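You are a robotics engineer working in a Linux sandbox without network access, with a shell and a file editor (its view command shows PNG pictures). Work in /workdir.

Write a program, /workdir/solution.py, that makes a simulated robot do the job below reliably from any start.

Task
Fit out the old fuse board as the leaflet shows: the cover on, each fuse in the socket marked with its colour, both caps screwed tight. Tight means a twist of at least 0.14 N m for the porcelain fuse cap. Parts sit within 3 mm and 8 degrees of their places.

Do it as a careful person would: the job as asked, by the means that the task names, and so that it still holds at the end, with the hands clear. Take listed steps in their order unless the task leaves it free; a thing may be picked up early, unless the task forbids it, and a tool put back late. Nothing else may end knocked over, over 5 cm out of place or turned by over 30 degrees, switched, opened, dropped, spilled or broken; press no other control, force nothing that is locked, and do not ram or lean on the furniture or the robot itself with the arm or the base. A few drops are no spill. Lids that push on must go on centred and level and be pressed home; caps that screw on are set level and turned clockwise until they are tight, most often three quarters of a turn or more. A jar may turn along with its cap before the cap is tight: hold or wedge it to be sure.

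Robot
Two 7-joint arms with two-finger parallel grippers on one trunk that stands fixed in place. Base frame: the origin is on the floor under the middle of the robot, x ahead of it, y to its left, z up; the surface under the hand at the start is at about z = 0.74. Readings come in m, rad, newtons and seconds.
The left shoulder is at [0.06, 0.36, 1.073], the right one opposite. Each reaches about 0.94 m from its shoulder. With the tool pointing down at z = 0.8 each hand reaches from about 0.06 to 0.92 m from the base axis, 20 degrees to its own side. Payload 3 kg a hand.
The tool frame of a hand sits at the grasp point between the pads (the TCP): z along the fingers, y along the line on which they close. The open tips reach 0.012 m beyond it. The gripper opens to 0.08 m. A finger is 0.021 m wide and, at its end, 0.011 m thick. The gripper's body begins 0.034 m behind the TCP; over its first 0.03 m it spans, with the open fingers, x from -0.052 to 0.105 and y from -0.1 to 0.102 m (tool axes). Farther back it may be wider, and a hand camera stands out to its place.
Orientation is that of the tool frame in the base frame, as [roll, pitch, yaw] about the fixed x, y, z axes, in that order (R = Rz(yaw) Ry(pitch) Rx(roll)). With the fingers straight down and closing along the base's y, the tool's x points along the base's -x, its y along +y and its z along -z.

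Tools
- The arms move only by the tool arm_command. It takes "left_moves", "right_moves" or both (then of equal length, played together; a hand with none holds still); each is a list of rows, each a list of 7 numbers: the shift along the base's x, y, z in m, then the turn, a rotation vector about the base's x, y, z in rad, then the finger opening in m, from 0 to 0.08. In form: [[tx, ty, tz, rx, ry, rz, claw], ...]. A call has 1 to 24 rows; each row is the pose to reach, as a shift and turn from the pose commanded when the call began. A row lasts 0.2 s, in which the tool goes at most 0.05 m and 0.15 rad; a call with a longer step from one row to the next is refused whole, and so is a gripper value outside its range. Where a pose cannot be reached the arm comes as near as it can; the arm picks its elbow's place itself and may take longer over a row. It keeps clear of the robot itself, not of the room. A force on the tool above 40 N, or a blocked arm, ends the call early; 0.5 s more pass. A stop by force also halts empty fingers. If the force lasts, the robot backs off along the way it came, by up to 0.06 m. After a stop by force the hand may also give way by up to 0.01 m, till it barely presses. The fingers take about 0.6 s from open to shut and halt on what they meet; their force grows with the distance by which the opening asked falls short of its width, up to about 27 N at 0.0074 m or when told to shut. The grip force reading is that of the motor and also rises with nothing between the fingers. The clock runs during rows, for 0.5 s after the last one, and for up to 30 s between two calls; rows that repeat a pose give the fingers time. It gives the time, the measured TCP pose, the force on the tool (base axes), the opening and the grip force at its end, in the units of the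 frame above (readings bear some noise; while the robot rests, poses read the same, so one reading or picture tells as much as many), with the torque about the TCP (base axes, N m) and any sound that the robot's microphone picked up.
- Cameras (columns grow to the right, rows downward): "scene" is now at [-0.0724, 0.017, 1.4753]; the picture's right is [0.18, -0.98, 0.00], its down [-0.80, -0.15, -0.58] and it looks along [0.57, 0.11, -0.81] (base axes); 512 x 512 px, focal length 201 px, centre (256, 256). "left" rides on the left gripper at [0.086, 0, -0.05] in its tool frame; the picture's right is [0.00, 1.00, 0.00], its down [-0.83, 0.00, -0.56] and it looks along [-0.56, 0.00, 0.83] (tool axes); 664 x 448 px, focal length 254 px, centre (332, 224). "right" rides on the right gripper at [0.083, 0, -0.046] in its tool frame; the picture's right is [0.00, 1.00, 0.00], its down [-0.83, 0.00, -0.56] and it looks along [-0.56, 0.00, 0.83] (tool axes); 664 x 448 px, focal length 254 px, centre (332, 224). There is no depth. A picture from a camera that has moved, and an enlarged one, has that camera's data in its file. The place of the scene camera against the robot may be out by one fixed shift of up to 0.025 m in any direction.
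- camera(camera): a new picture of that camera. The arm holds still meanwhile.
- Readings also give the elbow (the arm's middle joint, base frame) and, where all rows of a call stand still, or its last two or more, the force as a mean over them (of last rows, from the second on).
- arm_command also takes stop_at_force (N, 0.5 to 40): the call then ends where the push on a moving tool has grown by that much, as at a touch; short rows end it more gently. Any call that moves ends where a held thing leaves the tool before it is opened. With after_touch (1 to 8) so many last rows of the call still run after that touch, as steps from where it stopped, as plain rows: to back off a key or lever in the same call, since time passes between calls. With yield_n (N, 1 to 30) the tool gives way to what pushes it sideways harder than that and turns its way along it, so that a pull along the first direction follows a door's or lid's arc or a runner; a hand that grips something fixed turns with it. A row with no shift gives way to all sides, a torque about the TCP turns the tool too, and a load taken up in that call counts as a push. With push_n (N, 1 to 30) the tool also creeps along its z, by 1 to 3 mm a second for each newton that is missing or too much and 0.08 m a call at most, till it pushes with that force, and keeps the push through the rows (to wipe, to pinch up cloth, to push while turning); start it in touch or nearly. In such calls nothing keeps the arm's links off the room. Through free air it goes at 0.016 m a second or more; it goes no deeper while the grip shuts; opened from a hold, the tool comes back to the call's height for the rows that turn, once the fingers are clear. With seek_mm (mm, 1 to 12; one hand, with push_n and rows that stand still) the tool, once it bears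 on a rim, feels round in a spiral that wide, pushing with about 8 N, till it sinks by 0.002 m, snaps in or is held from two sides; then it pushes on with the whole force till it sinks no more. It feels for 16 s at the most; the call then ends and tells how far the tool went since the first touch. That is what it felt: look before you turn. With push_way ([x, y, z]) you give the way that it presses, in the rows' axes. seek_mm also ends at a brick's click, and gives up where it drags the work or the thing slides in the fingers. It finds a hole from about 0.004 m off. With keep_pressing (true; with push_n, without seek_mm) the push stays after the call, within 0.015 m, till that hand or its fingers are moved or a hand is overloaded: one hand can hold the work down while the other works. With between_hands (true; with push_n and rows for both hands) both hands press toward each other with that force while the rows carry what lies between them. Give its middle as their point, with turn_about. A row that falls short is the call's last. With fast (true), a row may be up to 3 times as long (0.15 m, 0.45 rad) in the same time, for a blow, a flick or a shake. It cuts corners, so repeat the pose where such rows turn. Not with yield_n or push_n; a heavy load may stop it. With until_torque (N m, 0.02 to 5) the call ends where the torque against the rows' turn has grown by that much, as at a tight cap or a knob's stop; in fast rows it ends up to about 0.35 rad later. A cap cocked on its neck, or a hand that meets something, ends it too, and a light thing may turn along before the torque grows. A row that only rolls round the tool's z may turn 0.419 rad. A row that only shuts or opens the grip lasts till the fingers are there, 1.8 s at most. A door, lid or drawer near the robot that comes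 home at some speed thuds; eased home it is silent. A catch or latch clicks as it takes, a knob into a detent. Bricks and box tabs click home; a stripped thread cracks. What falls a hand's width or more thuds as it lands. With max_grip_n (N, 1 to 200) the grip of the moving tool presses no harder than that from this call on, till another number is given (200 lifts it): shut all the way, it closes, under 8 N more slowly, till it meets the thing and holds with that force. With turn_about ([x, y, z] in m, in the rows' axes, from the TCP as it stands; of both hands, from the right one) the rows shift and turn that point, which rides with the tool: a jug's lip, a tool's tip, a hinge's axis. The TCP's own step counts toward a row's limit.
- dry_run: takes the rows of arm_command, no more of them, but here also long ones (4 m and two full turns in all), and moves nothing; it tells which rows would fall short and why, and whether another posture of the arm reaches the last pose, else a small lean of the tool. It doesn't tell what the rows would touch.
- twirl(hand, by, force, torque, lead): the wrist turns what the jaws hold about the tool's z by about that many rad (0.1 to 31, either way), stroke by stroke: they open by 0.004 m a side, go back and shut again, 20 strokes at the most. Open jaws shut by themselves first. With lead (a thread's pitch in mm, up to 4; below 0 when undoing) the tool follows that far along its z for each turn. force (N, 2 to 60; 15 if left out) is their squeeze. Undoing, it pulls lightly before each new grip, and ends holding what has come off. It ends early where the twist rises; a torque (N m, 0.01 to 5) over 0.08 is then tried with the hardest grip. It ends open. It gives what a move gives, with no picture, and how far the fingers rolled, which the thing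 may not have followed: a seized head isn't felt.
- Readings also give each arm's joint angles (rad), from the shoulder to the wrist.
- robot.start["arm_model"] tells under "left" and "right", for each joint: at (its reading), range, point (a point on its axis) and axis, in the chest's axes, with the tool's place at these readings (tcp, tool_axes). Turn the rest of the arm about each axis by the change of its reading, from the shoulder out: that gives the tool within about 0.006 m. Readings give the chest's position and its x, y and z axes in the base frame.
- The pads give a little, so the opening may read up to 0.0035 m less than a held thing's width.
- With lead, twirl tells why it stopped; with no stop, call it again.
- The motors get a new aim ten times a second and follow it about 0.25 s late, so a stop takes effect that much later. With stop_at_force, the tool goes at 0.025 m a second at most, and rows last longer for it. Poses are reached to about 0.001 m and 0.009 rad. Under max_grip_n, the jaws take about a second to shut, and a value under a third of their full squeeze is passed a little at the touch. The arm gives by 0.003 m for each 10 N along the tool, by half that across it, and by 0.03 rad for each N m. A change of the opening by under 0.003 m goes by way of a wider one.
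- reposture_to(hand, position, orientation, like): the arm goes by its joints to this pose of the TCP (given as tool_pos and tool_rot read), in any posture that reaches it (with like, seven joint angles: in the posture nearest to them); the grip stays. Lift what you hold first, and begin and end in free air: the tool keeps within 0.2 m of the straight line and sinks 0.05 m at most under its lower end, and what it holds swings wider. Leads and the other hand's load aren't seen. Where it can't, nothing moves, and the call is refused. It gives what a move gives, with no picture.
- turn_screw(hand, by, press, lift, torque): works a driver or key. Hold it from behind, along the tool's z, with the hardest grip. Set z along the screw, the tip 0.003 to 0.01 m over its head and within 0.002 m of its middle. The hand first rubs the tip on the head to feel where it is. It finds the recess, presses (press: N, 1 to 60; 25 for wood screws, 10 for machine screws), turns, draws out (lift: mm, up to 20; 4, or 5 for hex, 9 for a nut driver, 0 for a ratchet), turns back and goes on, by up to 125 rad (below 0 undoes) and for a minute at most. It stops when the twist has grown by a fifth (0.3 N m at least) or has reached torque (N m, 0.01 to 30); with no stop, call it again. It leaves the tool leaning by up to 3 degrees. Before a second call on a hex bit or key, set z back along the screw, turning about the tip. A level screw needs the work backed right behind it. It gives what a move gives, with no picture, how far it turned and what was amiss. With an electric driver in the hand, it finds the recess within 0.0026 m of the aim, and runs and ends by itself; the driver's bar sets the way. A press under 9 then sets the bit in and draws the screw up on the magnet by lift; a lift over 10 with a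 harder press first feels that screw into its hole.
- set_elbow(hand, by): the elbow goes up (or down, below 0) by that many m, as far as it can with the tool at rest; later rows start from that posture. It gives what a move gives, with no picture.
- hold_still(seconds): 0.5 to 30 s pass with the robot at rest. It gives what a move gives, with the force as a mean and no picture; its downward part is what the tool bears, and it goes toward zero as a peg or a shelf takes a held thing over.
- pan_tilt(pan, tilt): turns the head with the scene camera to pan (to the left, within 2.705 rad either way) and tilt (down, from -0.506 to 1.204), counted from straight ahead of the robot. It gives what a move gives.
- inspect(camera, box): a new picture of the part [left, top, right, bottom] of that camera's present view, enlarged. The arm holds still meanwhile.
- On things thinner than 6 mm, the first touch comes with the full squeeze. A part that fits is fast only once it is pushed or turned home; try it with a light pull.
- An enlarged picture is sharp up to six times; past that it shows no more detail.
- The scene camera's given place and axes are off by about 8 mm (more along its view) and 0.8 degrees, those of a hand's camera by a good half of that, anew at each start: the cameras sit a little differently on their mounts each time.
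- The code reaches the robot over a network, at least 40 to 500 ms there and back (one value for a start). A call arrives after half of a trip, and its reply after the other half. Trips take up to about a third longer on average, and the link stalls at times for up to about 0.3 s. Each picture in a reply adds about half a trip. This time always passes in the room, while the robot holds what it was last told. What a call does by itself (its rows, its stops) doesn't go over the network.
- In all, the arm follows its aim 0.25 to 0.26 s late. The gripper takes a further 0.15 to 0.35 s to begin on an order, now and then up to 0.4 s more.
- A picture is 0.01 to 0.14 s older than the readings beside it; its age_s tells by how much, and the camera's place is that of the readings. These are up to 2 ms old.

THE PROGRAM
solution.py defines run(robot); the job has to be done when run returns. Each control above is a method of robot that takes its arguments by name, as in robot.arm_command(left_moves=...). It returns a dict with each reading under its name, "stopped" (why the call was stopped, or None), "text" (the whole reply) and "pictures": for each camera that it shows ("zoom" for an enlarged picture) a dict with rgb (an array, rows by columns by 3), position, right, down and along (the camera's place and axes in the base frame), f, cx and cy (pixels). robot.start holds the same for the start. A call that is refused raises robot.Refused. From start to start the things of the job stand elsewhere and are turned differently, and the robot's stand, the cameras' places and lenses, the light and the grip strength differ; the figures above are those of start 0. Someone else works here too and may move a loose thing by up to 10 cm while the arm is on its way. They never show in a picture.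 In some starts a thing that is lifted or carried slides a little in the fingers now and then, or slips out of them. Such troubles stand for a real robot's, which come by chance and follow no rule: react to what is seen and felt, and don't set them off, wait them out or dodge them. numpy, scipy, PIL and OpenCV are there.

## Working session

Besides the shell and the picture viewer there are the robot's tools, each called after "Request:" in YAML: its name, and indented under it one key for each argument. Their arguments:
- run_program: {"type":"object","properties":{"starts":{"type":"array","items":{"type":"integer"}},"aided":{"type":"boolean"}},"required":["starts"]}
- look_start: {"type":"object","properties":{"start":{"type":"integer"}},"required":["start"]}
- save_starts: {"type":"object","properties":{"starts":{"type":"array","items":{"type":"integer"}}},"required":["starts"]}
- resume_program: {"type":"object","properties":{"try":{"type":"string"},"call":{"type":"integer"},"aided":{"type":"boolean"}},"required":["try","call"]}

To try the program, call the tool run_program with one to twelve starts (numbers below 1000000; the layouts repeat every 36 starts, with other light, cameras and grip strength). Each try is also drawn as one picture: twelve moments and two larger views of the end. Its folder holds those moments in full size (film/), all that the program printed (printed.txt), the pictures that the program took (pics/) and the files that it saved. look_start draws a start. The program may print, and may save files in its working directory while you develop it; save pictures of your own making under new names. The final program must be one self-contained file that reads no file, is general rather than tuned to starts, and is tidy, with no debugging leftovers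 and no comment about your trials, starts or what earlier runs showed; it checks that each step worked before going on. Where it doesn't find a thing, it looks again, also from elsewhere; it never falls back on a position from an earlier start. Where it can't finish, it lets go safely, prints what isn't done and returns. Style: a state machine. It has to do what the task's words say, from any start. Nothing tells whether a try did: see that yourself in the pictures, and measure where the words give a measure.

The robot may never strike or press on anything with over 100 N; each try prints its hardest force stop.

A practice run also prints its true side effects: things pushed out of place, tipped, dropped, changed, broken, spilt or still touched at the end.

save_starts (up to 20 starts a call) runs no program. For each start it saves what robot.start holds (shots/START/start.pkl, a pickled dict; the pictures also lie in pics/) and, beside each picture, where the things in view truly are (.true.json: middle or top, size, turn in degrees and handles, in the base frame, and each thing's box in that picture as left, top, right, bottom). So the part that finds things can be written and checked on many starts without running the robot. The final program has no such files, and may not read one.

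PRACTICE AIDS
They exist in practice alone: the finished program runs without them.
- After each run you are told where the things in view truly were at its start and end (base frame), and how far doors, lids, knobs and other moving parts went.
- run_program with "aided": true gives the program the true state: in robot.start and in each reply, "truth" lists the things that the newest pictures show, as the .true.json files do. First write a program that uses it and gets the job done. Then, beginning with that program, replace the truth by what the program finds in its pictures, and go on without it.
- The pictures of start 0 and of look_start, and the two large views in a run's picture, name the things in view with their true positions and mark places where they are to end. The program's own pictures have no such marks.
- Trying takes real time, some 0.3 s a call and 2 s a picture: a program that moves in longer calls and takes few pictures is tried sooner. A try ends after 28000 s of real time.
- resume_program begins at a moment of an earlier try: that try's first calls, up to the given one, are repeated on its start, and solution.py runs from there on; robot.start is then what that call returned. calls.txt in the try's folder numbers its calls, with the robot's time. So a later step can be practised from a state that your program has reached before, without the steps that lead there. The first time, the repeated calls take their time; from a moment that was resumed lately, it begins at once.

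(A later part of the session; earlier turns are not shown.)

View /workdir/pics/m1.png

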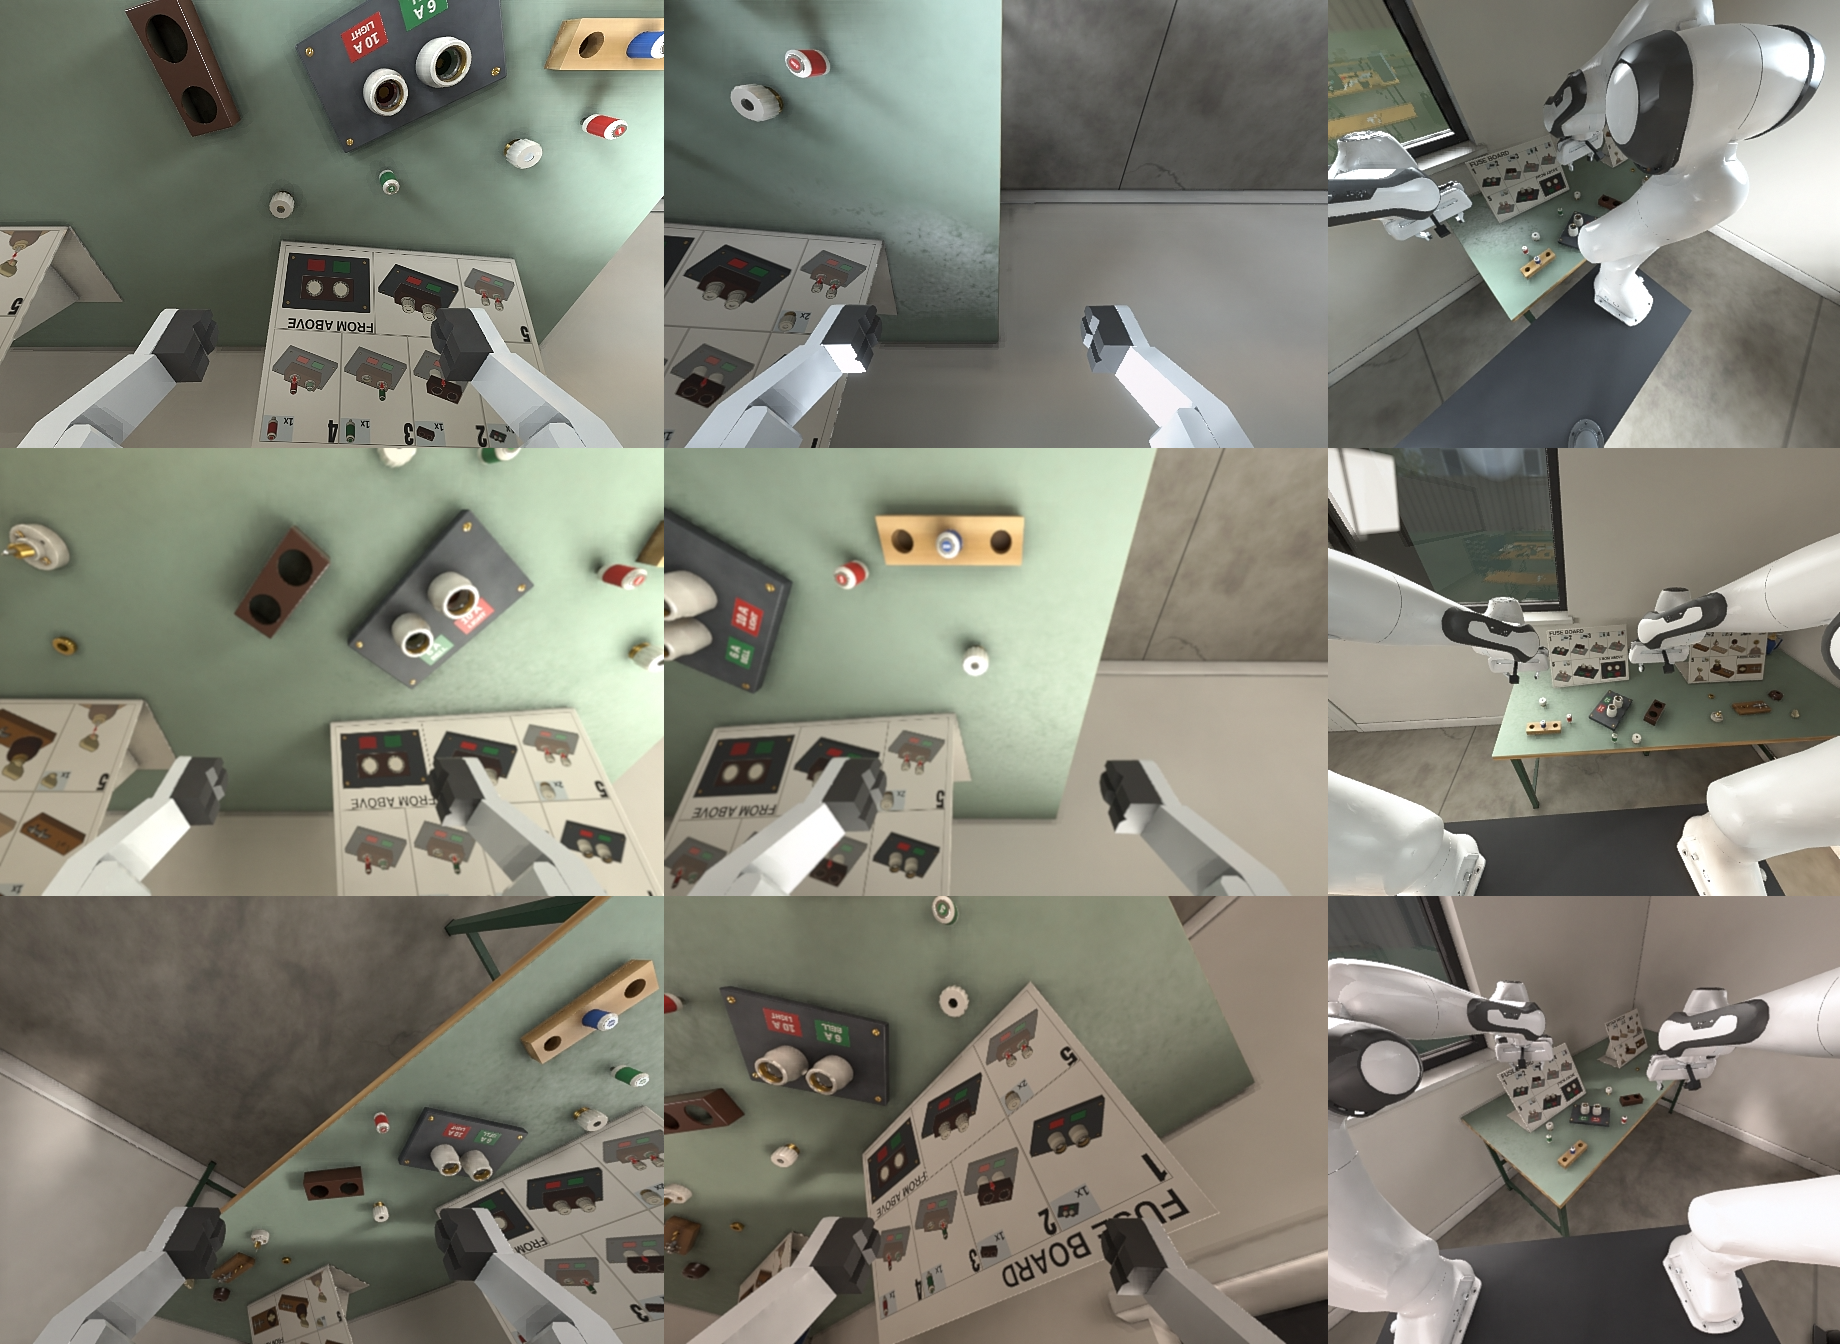

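View /workdir/pics/m2.png

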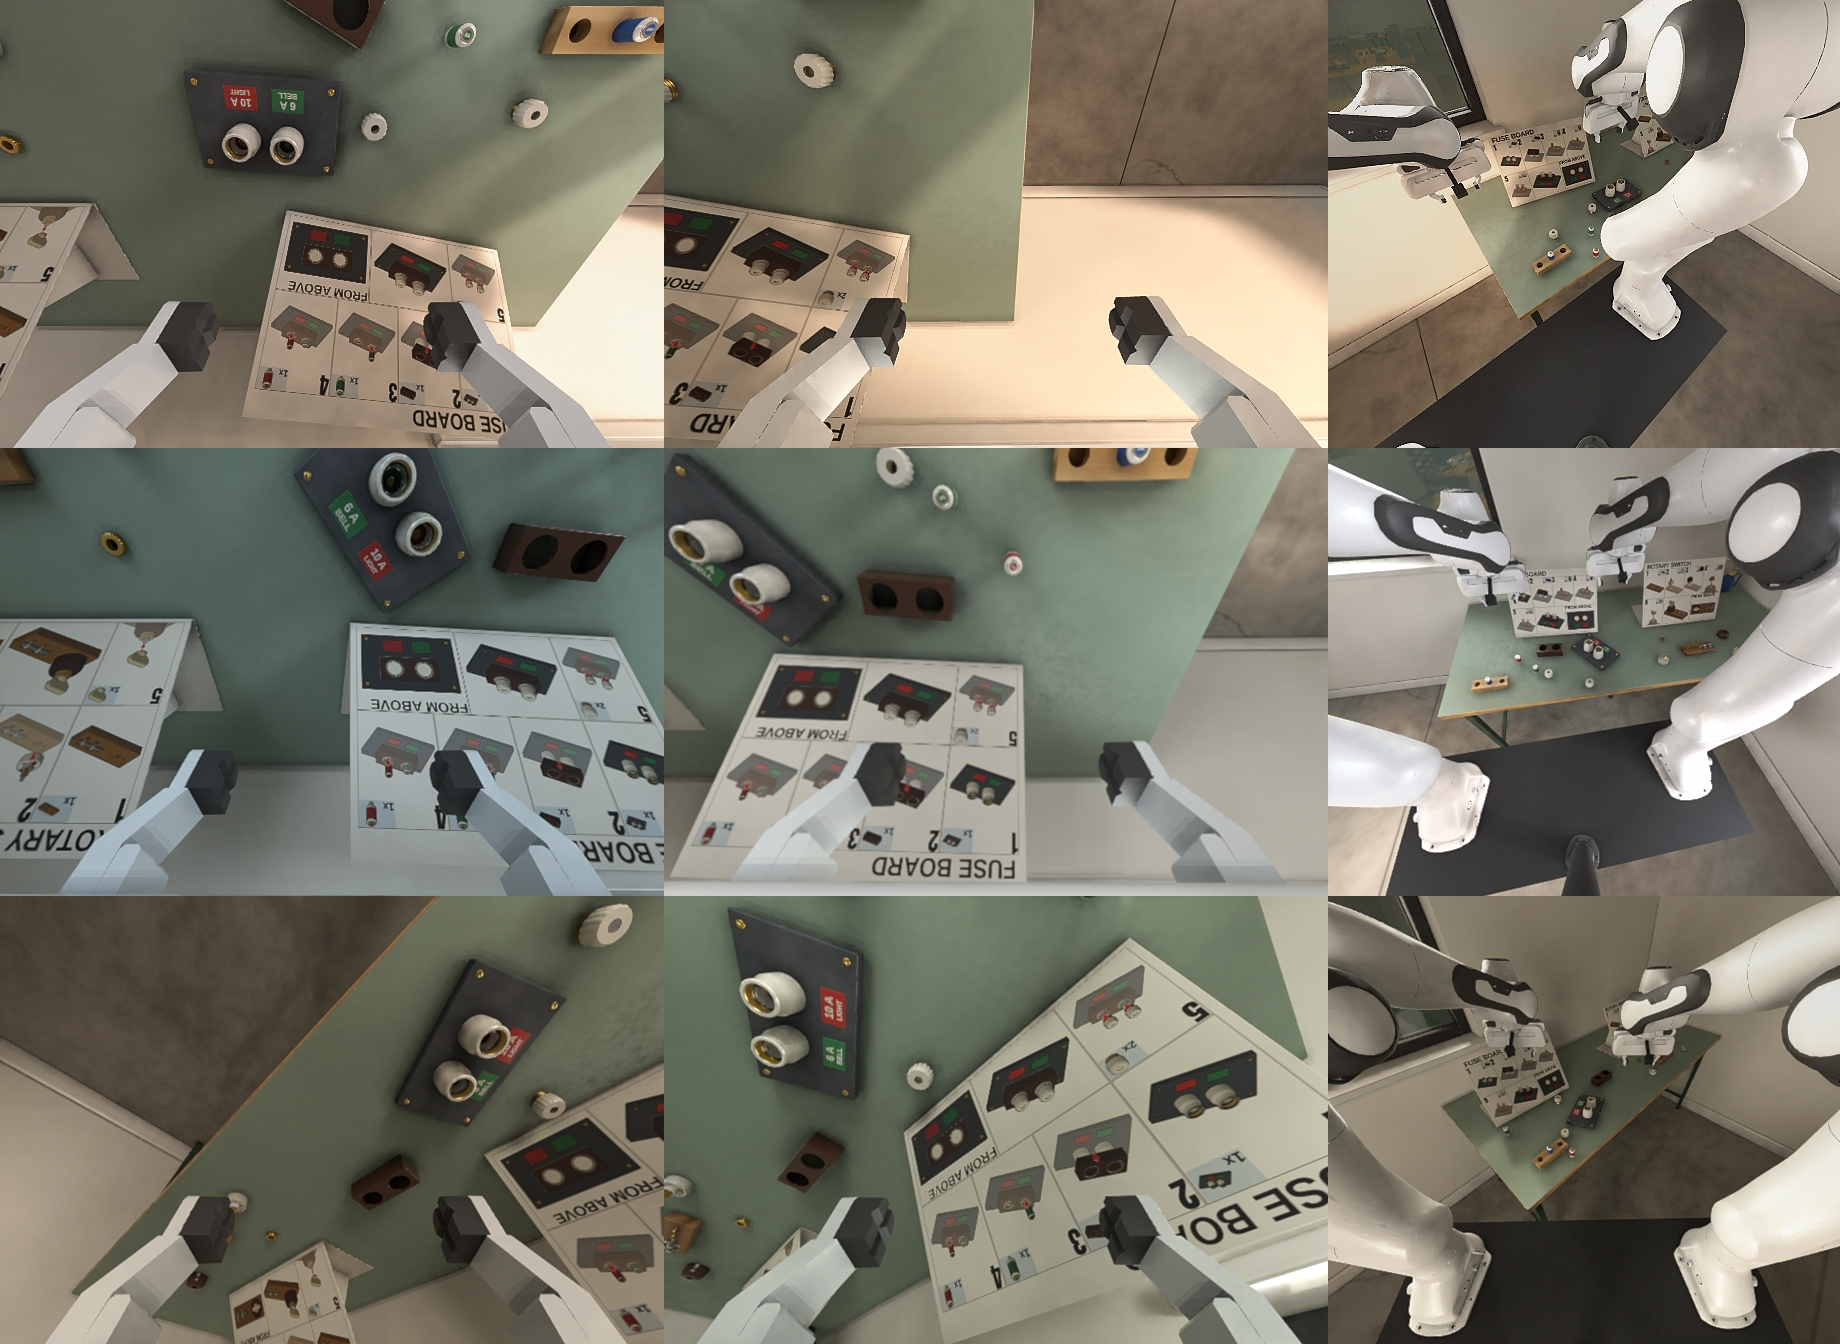

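```bash
cd /workdir && cat > solution.py <<'E'
import numpy as np, pickle
from scipy.spatial.transform import Rotation as Rot
from PIL import Image
def pose(r,h): return np.array(r[h+'_tool_pos']), Rot.from_euler('xyz',r[h+'_tool_rot'])
def down(yaw): return Rot.from_euler('xyz',[np.pi,0,np.pi+yaw])
class A:
    def __init__(s,robot): s.robot=robot; s.r=robot.start
    def move(s,h,p,R,g=0.08,**k):
        p0,R0=pose(s.r,h); d=np.array(p)-p0; rv=(R*R0.inv()).as_rotvec()
        n=int(max(1,np.ceil(np.linalg.norm(d)/0.045),np.ceil(np.linalg.norm(rv)/0.14)))
        rows=[list(d*(i+1)/n)+list(rv*(i+1)/n)+[g] for i in range(n)]
        s.r=s.robot.arm_command(**{h+'_moves':rows},**k); return s.r
def save(p,name):
    Image.fromarray(p['rgb']).save(name+'.png'); pickle.dump(p,open(name+'.pkl','wb'))
def run(robot):
    a=A(robot)
    print(robot.start.get('truth'))
    r=robot.inspect(camera='scene',box=[175,110,285,200]); print(r['text']); print({k:(v.shape if hasattr(v,'shape') else v) for k,v in r['pictures']['zoom'].items()})
    save(r['pictures']['zoom'],'z_scene')
    r=a.move('right',[0.55,-0.35,1.05],down(0)); print(r['text']); print(r.keys(), r['pictures'].keys())
    r=a.move('left',[0.55,0.0,1.03],Rot.from_rotvec([0,-0.45,0])*down(0)); print(r['text'])
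    r=robot.camera(camera='left'); save(r['pictures']['left'],'l1')
    for i,b in enumerate([[130,60,330,260],[330,60,530,260],[130,200,330,400],[330,200,530,400]]):
        r=robot.inspect(camera='left',box=b); save(r['pictures']['zoom'],f'z_l{i}')
    print(r['text'])
E
```

```text
(no output)
```

Request:
run_program:
  starts: [17]
  aided: true

```text
start 17: the program ran to its end; ended at 5 s after 8 calls; force stops 0; side effects: none; picture: runs/004_start17/film.png
truly, at the start (base frame, m): slate fuse board middle [0.541, -0.178, 0.771], turned 36.0 degrees; two-hole fuse cover middle [0.579, 0.035, 0.758], turned 85.0 degrees; red bottle fuse middle [0.535, 0.178, 0.765], turned 46.0 degrees; green bottle fuse middle [0.466, 0.102, 0.765], turned -76.0 degrees; porcelain fuse cap middle [0.439, 0.049, 0.756], turned 120.0 degrees; porcelain fuse cap middle [0.363, -0.117, 0.756], turned 146.0 degrees; blue bottle fuse middle [0.43, 0.295, 0.771], turned 90.0 degrees; wooden fuse stand middle [0.43, 0.295, 0.753], turned -90.0 degrees; fuse board leaflet middle [0.788, -0.014, 0.873], turned -93.0 degrees; porcelain switch insert middle [0.44, -0.48, 0.764], turned -65.0 degrees; knurled brass ring middle [0.57, -0.53, 0.744], turned 90.0 degrees
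truly, at the end (base frame, m): slate fuse board middle [0.541, -0.178, 0.771], turned 36.0 degrees; two-hole fuse cover middle [0.579, 0.035, 0.758], turned 85.0 degrees; red bottle fuse middle [0.535, 0.178, 0.765], turned 46.0 degrees; green bottle fuse middle [0.466, 0.102, 0.765], turned -76.0 degrees; porcelain fuse cap middle [0.439, 0.049, 0.756], turned 120.0 degrees; porcelain fuse cap middle [0.363, -0.117, 0.756], turned 146.0 degrees; fuse board leaflet middle [0.788, -0.014, 0.873], turned -93.0 degrees; porcelain switch insert middle [0.44, -0.48, 0.764], turned -65.0 degrees; knurled brass ring middle [0.57, -0.53, 0.744], turned 90.0 degrees; blue bottle fuse middle [0.43, 0.295, 0.771], turned 90.0 degrees; wooden fuse stand middle [0.43, 0.295, 0.753], turned -90.0 degrees; oak switch block middle [0.48, -0.671, 0.755], turned -87.0 degrees; switch leaflet middle [0.769, -0.67, 0.873], turned -90.0 degrees
: [0.74, 0.789]}, {'name': 'knurled brass ring', 'centre': [0.57, -0.53, 0.744], 'size': [0.026, 0.026, 0.009], 'yaw': 90.0, 'tilt': 0, 'foot_top_z': [0.74, 0.749]}]
4.65 times; it has an f, cx and cy of its own
{'position': (3,), 'right': (3,), 'down': (3,), 'along': (3,), 'f': 923.5, 'cx': 377.0, 'cy': 726.1, 'age_s': 0.087, 'rgb': (512, 512, 3)}
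t: 1.7
left_tool_pos: [0.552, 0.1612, 1.0579]
left_tool_rot: [-3.141, 0.0, 3.142]
left_ft_force: [0.5, -0.1, -1.3]
left_ft_torque: [0.0, 0.01, 0.0]
left_opening: 0.08
left_gripper_force: 0.0
left_joint angles: [0.295, -0.037, 0.089, 2.147, 0.003, 1.031, 0.382]
left_elbow: [0.1272, 0.3341, 1.3953]
right_tool_pos: [0.5494, -0.3507, 1.0524]
right_tool_rot: [3.138, 0.002, -3.14]
right_ft_force: [1.1, 0.4, -0.5]
right_ft_torque: [-0.02, 0.02, -0.01]
right_opening: 0.0799
right_gripper_force: 0.1
right_joint angles: [0.033, -0.154, -0.016, 2.295, 0.0, 0.997, 0.017]
right_elbow: [0.0918, -0.3588, 1.3993]
right joints allow a turn about the tool's z of: [2.094, -3.665]
chest position: [0.0003, 0.0001, 1.0729]
chest axes: [[1.0, 0.0, -0.0002], [0.0, 1.0, -0.0001], [0.0002, 0.0001, 1.0]]
head pan, tilt: [-0.176, 0.946]
dict_keys(['stopped', 'text', 't', 'left_tool_pos', 'left_tool_rot', 'left_ft_force', 'left_ft_torque', 'left_opening', 'left_gripper_force', 'left_joint angles', 'left_elbow', 'right_tool_pos', 'right_tool_rot', 'right_ft_force', 'right_ft_torque', 'right_opening', 'right_gripper_force', 'right_joint angles', 'right_elbow', "right joints allow a turn about the tool's z of", 'chest position', 'chest axes', 'head pan, tilt', 'truth', 'pictures']) dict_keys([])
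t: 3.1
left_tool_pos: [0.5501, -0.0038, 1.0296]
left_tool_rot: [-3.141, 0.447, -3.14]
left_ft_force: [0.6, 0.6, 0.6]
left_ft_torque: [-0.03, 0.02, 0.0]
left_opening: 0.08
left_gripper_force: 0.1
left_joint angles: [0.452, 0.105, 0.223, 2.159, -0.546, 0.593, 1.084]
left_elbow: [0.1547, 0.2949, 1.3797]
right_tool_pos: [0.5492, -0.3496, 1.0531]
right_tool_rot: [3.141, 0.0, -3.14]
right_ft_force: [-0.3, 0.1, 0.4]
right_ft_torque: [-0.01, 0.0, 0.03]
right_opening: 0.0799
right_gripper_force: 0.0
right_joint angles: [0.033, -0.152, -0.014, 2.293, -0.002, 1.0, 0.021]
right_elbow: [0.091, -0.3591, 1.3968]
left joints allow a turn about the tool's z of: [4.712, -0.873]
chest position: [-0.0, 0.0003, 1.0729]
chest axes: [[1.0, 0.0, 0.0001], [0.0, 1.0, -0.0003], [-0.0001, 0.0003, 1.0]]
head pan, tilt: [-0.176, 0.946]
2.24 times; it has an f, cx and cy of its own
```

```bash
cd /workdir && ls runs/004_start17 runs/004_start17/* && cat runs/004_start17/calls.txt; ls; head -c 1500 runs/004_start17/printed.txt
```

```text
runs/004_start17/calls.txt
runs/004_start17/film.png
runs/004_start17/l1.pkl
runs/004_start17/l1.png
runs/004_start17/printed.txt
runs/004_start17/solution.py
runs/004_start17/z_l0.pkl
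runs/004_start17/z_l0.png
runs/004_start17/z_l1.pkl
runs/004_start17/z_l1.png
runs/004_start17/z_l2.pkl
runs/004_start17/z_l2.png
runs/004_start17/z_l3.pkl
runs/004_start17/z_l3.png
runs/004_start17/z_scene.pkl
runs/004_start17/z_scene.png

runs/004_start17:
calls.txt
film
film.png
l1.pkl
l1.png
pics
printed.txt
solution.py
z_l0.pkl
z_l0.png
z_l1.pkl
z_l1.png
z_l2.pkl
z_l2.png
z_l3.pkl
z_l3.png
z_scene.pkl
z_scene.png

runs/004_start17/film:
00_0s.png
01_0s.png
02_0s.png
03_0s.png
04_0s.png
05_0s.png
06_5s.png
07_5s.png
08_5s.png
09_5s.png
10_5s.png
11_5s.png

runs/004_start17/pics:
000_left.json
000_left.png
000_right.json
000_right.png
000_scene.json
000_scene.png
001_zoom.json
001_zoom.png
004_left.json
004_left.png
005_zoom.json
005_zoom.png
006_zoom.json
006_zoom.png
007_zoom.json
007_zoom.png
008_zoom.json
008_zoom.png
1 0.1 s inspect
2 1.7 s arm_command
3 3.1 s arm_command
4 3.2 s camera
5 3.6 s inspect
6 4.1 s inspect
7 4.5 s inspect
8 5.0 s inspect
pics
runs
shots
solution.py
start0
tr.py
[{'name': 'slate fuse board', 'centre': [0.541, -0.178, 0.771], 'size': [0.2, 0.13, 0.063], 'yaw': 36.0, 'tilt': 0, 'foot_top_z': [0.74, 0.803]}, {'name': 'two-hole fuse cover', 'centre': [0.579, 0.035, 0.758], 'size': [0.122, 0.054, 0.036], 'yaw': 85.0, 'tilt': 0, 'foot_top_z': [0.74, 0.776]}, {'name': 'red bottle fuse', 'centre': [0.535, 0.178, 0.765], 'size': [0.022, 0.022, 0.05], 'yaw': 46.0, 'tilt': 0, 'foot_top_z': [0.74, 0.79]}, {'name': 'green bottle fuse', 'centre': [0.466, 0.102, 0.765], 'size': [0.022, 0.022, 0.05], 'yaw': -76.0, 'tilt': 0, 'foot_top_z': [0.74, 0.79]}, {'name': 'porcelain fuse cap', 'centre': [0.439, 0.049, 0.756], 'size': [0.034, 0.034, 0.033], 'yaw': 120.0, 'tilt': 0, 'foot_top_z': [0.74, 0.773]}, {'name': 'porcelain fuse cap', 'centre': [0.363, -0.117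, 0.756], 'size': [0.034, 0.034, 0.033], 'yaw': 146.0, 'tilt': 0, 'foot_top_z': [0.74, 0.773]}, {'name': 'blue bottle fuse', 'centre': [0.43, 0.295, 0.771], 'size': [0.022, 0.022, 0.05], 'yaw': 90.0, 'tilt': 0, 'foot_top_z': [0.746, 0.796]}, {'name': 'wooden fuse stand', 'centre': [0.43, 0.295, 0.753], 'size': [0.144, 0.044, 0.026], 'yaw': -90.0, 'tilt': 0, 'foot_top_z': [0.74, 0.766]}, {'name': 'fuse board leaflet', 'centre': [0.788, -0.014, 0.873], 'size': [0.42, 0.193, 0.265], 'yaw': -93.0, 'tilt': 0, 'foot_top_z': [0.74, 1.005]}, {'name': 'porcelain switch insert', 'centre': [0.44, -0.48, 0.764], 'size': [0.046, 0.046, 0.049], 'yaw': -65.0, 'tilt': 0, 'foot_top_z': [0.74, 0.789]}, {'name': 'knur
```

View /workdir/runs/004_start17/film.png

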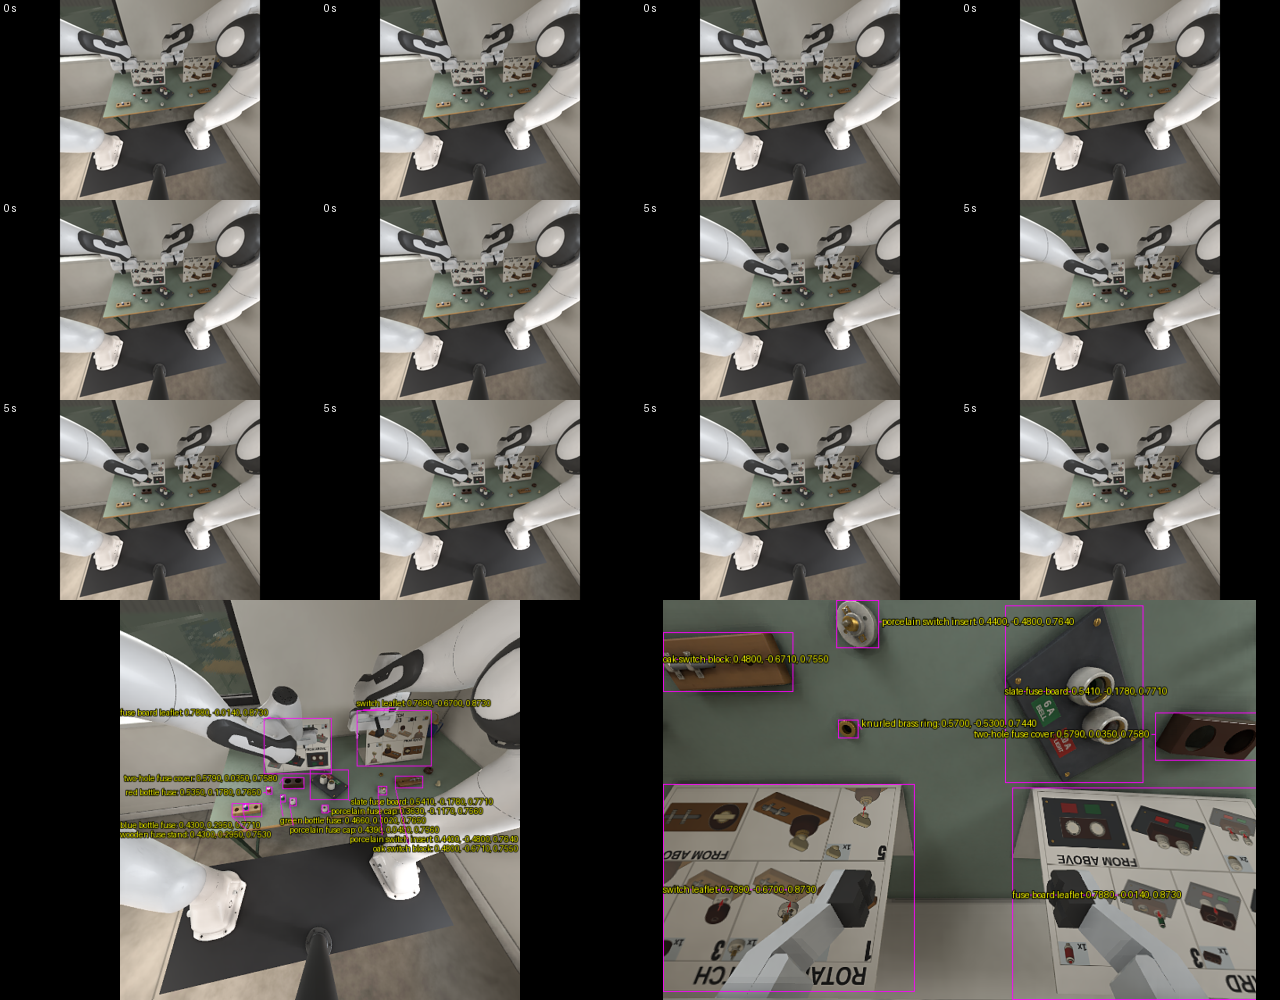

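```bash
cd /workdir/runs/004_start17 && python3 -c "
from PIL import Image
import numpy as np
a=[np.array(Image.open(f'z_l{i}.png')) for i in range(4)]
print([x.shape for x in a])
m=np.vstack([np.hstack(a[:2]),np.hstack(a[2:])])
l=np.array(Image.open('l1.png'))
Image.fromarray(m[::-1,::-1]).save('/workdir/pics/leaf.png')
"
```

```text
[(448, 664, 3), (448, 664, 3), (448, 664, 3), (448, 664, 3)]
```

View /workdir/pics/leaf.png

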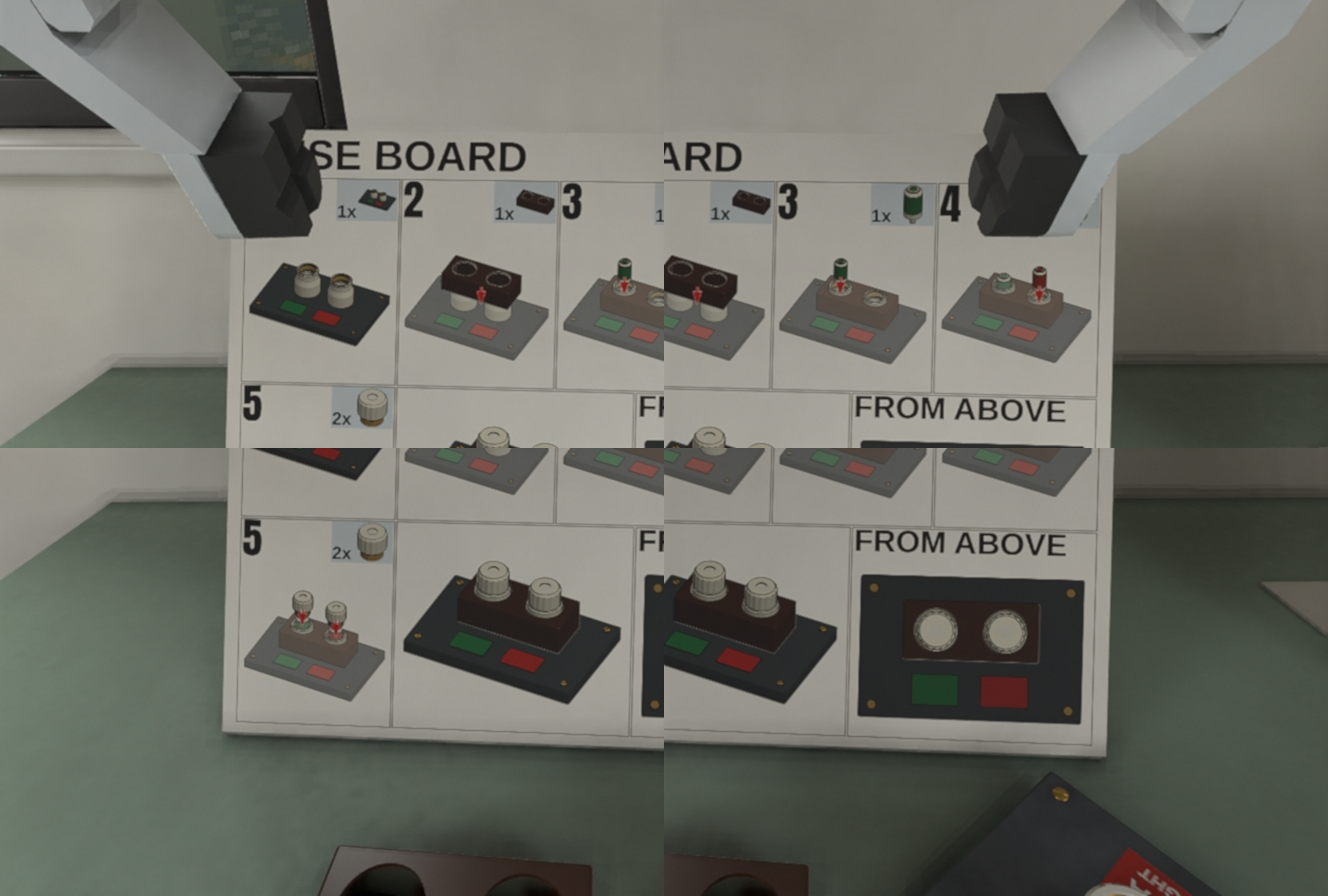

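View /workdir/runs/004_start17/z_scene.png

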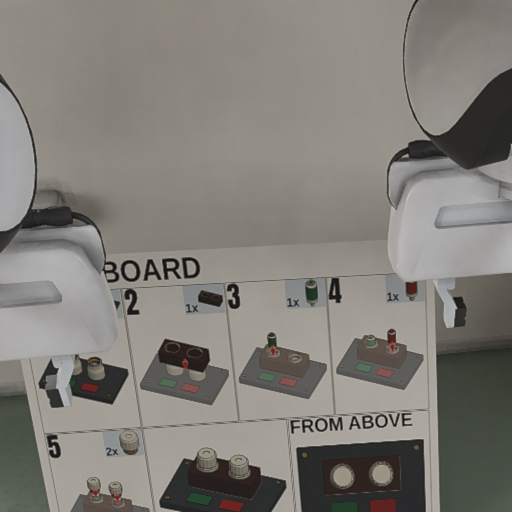

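```bash
cd /workdir && cat > devlib.py <<'E'
import numpy as np, pickle
from scipy.spatial.transform import Rotation as Rot
from PIL import Image
def pose(r,h): return np.array(r[h+'_tool_pos']), Rot.from_euler('xyz',r[h+'_tool_rot'])
def down(yaw,tilt=0): return Rot.from_euler('z',yaw)*Rot.from_rotvec([0,-tilt,0])*Rot.from_euler('xyz',[np.pi,0,np.pi])
class A:
    def __init__(s,robot):
        s.robot=robot; s.r=robot.start; s.cmd={h:pose(s.r,h) for h in('left','right')}; s.g={h:0.08 for h in('left','right')}; s.n=0
    def move(s,h,p,R=None,g=None,step=0.045,hold=0,**k):
        p0,R0=s.cmd[h]
        if R is None: R=R0
        if g is None: g=s.g[h]
        d=np.array(p)-p0; rv=(R*R0.inv()).as_rotvec()
        n=int(max(1,np.ceil(np.linalg.norm(d)/step),np.ceil(np.linalg.norm(rv)/0.14)))
        n=min(n,24-hold)
        rows=[list(d*(i+1)/n)+list(rv*(i+1)/n)+[g] for i in range(n)]
        rows+=[rows[-1]]*hold
        s.r=s.robot.arm_command(**{h+'_moves':rows},**k)
        s.g[h]=g
        s.cmd[h]=(np.array(p,float),R)
        if s.r['stopped'] or k.get('push_n'): s.cmd[h]=pose(s.r,h)
        return s.r
    def show(s,h,tag=''):
        r=s.r; p,R=pose(r,h)
        extra=[l for l in r['text'].split('\n') if not l.startswith(('left_','right_','chest','head','t:')) and 'joints allow' not in l]
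        print(tag,'t',r['t'],p,'err',np.round((p-s.cmd[h][0])*1000,1),np.round((R*s.cmd[h][1].inv()).as_rotvec(),3),'F',r[h+'_ft_force'],'T',r[h+'_ft_torque'],'op',r[h+'_opening'],r[h+'_gripper_force'],'stop',r['stopped'],extra)
    def pic(s,h,name,pt=None,zoom=4,full=True):
        out=None
        if full:
            r=s.robot.camera(camera=h); p=dict(r['pictures'][h]); p['reading']={k:v for k,v in r.items() if k not in('pictures',)}; save(p,name); s.last=p
        if pt is not None:
            p=s.last; v=np.array(pt)-p['position']; u=p['cx']+p['f']*v@p['right']/(v@p['along']); w=p['cy']+p['f']*v@p['down']/(v@p['along'])
            W,H=664/zoom,448/zoom; u=min(max(u,W/2),664-W/2); w=min(max(w,H/2),448-H/2)
            r=s.robot.inspect(camera=h,box=[int(u-W/2),int(w-H/2),int(u+W/2),int(w+H/2)]); p=dict(r['pictures']['zoom']); p['reading']={k:v for k,v in r.items() if k not in('pictures',)}; save(p,name+'z')
    def look(s,h,pt,yaw,tilt,dist):
        R=down(yaw,tilt); cam=np.array([0.085,0,-0.048]); al=np.array([-0.563,0,0.826])
        return s.move(h,np.array(pt)-R.apply(cam+al*dist),R,hold=2)
def save(p,name):
    pickle.dump(p,open(name+'.pkl','wb'))
def tru(r,name):
    return [t for t in r['truth'] if name in t['name']]
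E
cat > body.py <<'E'
def run(robot):
    a=A(robot)
    a.move('right',[0.5,-0.45,1.05],down(0))
    red=[0.535,0.178,0.765]; cap=[0.439,0.049,0.756]; green=[0.466,0.102,0.765]; cov=[0.579,0.035,0.776]
    a.look('left',green,0,0,0.25); a.show('left'); a.pic('left','green_a',green,4)
    a.look('left',green,0,0.55,0.25); a.show('left'); a.pic('left','green_b',green,4)
    a.look('left',cap,0,0.62,0.25); a.show('left'); a.pic('left','cap_b',cap,5)
    a.look('left',cap,0,-0.3,0.25); a.show('left'); a.pic('left','cap_a',cap,5)
    a.move('left',[0.5,0.05,1.0],down(0))
    a.look('left',cov,0,0,0.22); a.show('left'); a.pic('left','cov_a',cov,3)
    a.move('left',[0.5,0.35,1.05],down(0))
    b=[0.53,-0.165,0.79]
    a.look('right',b,0,0,0.25); a.show('right'); a.pic('right','b_a',b,3)
    a.look('right',b,0,-0.55,0.25); a.show('right'); a.pic('right','b_b',b,3)
    a.move('right',[0.45,-0.2,1.0],down(0))
    a.look('right',b,0.0,0.55,0.27); a.show('right'); a.pic('right','b_c',b,3)
    a.move('right',[0.45,-0.2,1.0],down(0),g=0.03,hold=3)
    a.pic('right','fing'); r=robot.inspect(camera='right',box=[232,280,432,420]); save(r['pictures']['zoom'],'fingz')
E
cat devlib.py body.py > solution.py
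cat > mont.py <<'E'
import sys,pickle,numpy as np
from PIL import Image
def load(p):
    return pickle.load(open(p,'rb'))['rgb'] if p.endswith('pkl') else np.array(Image.open(p).convert('RGB'))
def mont(ims,cols,out):
    H=max(i.shape[0] for i in ims);W=max(i.shape[1] for i in ims)
    rows=(len(ims)+cols-1)//cols; m=np.zeros((rows*H,cols*W,3),np.uint8)
    for k,i in enumerate(ims): m[k//cols*H:k//cols*H+i.shape[0],k%cols*W:k%cols*W+i.shape[1]]=i
    Image.fromarray(m).save(out)
if __name__=='__main__':
    mont([load(p) for p in sys.argv[3:]],int(sys.argv[2]),sys.argv[1])
E
```

```text
(no output)
```

Request:
run_program:
  starts: [17]

```text
start 17: the program ran to its end; ended at 34 s after 31 calls; force stops 0; side effects: none; picture: runs/005_start17/film.png
truly, at the start (base frame, m): slate fuse board middle [0.541, -0.178, 0.771], turned 36.0 degrees; two-hole fuse cover middle [0.579, 0.035, 0.758], turned 85.0 degrees; red bottle fuse middle [0.535, 0.178, 0.765], turned 46.0 degrees; green bottle fuse middle [0.466, 0.102, 0.765], turned -76.0 degrees; porcelain fuse cap middle [0.439, 0.049, 0.756], turned 120.0 degrees; porcelain fuse cap middle [0.363, -0.117, 0.756], turned 146.0 degrees; blue bottle fuse middle [0.43, 0.295, 0.771], turned 90.0 degrees; wooden fuse stand middle [0.43, 0.295, 0.753], turned -90.0 degrees; fuse board leaflet middle [0.788, -0.014, 0.873], turned -93.0 degrees; porcelain switch insert middle [0.44, -0.48, 0.764], turned -65.0 degrees; knurled brass ring middle [0.57, -0.53, 0.744], turned 90.0 degrees
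truly, at the end (base frame, m): slate fuse board middle [0.541, -0.178, 0.771], turned 36.0 degrees; two-hole fuse cover middle [0.579, 0.035, 0.758], turned 85.0 degrees; red bottle fuse middle [0.535, 0.178, 0.765], turned 46.0 degrees; green bottle fuse middle [0.466, 0.102, 0.765], turned -76.0 degrees; porcelain fuse cap middle [0.439, 0.049, 0.756], turned 120.0 degrees; porcelain fuse cap middle [0.363, -0.117, 0.756], turned 146.0 degrees; blue bottle fuse middle [0.43, 0.295, 0.771], turned 90.0 degrees; wooden fuse stand middle [0.43, 0.295, 0.753], turned -90.0 degrees; porcelain switch insert middle [0.44, -0.48, 0.764], turned -65.0 degrees; fuse board leaflet middle [0.788, -0.014, 0.873], turned -93.0 degrees; knurled brass ring middle [0.57, -0.53, 0.744], turned 90.0 degrees
 t 4.6 [0.408  0.0979 0.9217] err [-2.3 -4.1 -1.8] [-0.001 -0.     0.   ] F [0.2, -0.1, 0.1] T [0.03, 0.01, 0.02] op 0.08 0.0 stop None []
 t 9.1 [0.3373 0.0984 0.8711] err [ 1.7 -3.6  0.1] [-0.001 -0.002  0.005] F [-0.6, 0.6, -0.5] T [0.02, 0.02, 0.01] op 0.08 0.2 stop None []
 t 10.8 [0.3034 0.0454 0.8501] err [ 1.9 -3.6 -2.5] [ 0.003  0.004 -0.004] F [-0.1, 0.3, 0.0] T [0.02, 0.0, 0.02] op 0.08 0.0 stop None []
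 t 13.6 [0.4345 0.0491 0.9223] err [ 1.9  0.1 -1.6] [ 0.001 -0.002 -0.002] F [-0.4, 0.3, 0.2] T [-0.01, 0.03, 0.0] op 0.08 0.1 stop None []
 t 16.9 [0.5396 0.0347 0.9076] err [-0.5 -0.3 -2.1] [-0.002  0.001 -0.003] F [0.7, 0.4, -0.2] T [0.0, 0.03, 0.01] op 0.08 0.1 stop None []
 t 22.6 [ 0.4742 -0.164   0.9528] err [-0.1  1.   4.3] [-0.001 -0.     0.001] F [-0.4, 0.1, -1.0] T [-0.01, -0.01, 0.02] op 0.0799 0.1 stop None []
 t 24.8 [ 0.5665 -0.166   0.956 ] err [ 1.2 -1.   1.7] [-0.003  0.    -0.003] F [-1.0, -0.4, 0.3] T [0.03, 0.02, 0.02] op 0.0799 0.2 stop None []
 t 31.4 [ 0.3816 -0.1672  0.9029] err [ 0.2 -2.2 -1.3] [0.001 0.    0.001] F [-0.2, -0.4, 0.5] T [0.02, -0.01, 0.02] op 0.0799 0.0 stop None []
```

```bash
cd /workdir && R=runs/005_start17; python3 mont.py pics/m1.png 2 $R/green_az.pkl $R/green_bz.pkl $R/cap_az.pkl $R/cap_bz.pkl $R/cov_az.pkl $R/fingz.pkl;  python3 mont.py pics/m2.png 2 $R/b_az.pkl $R/b_bz.pkl $R/b_cz.pkl $R/b_a.pkl
```

```text
(no output)
```

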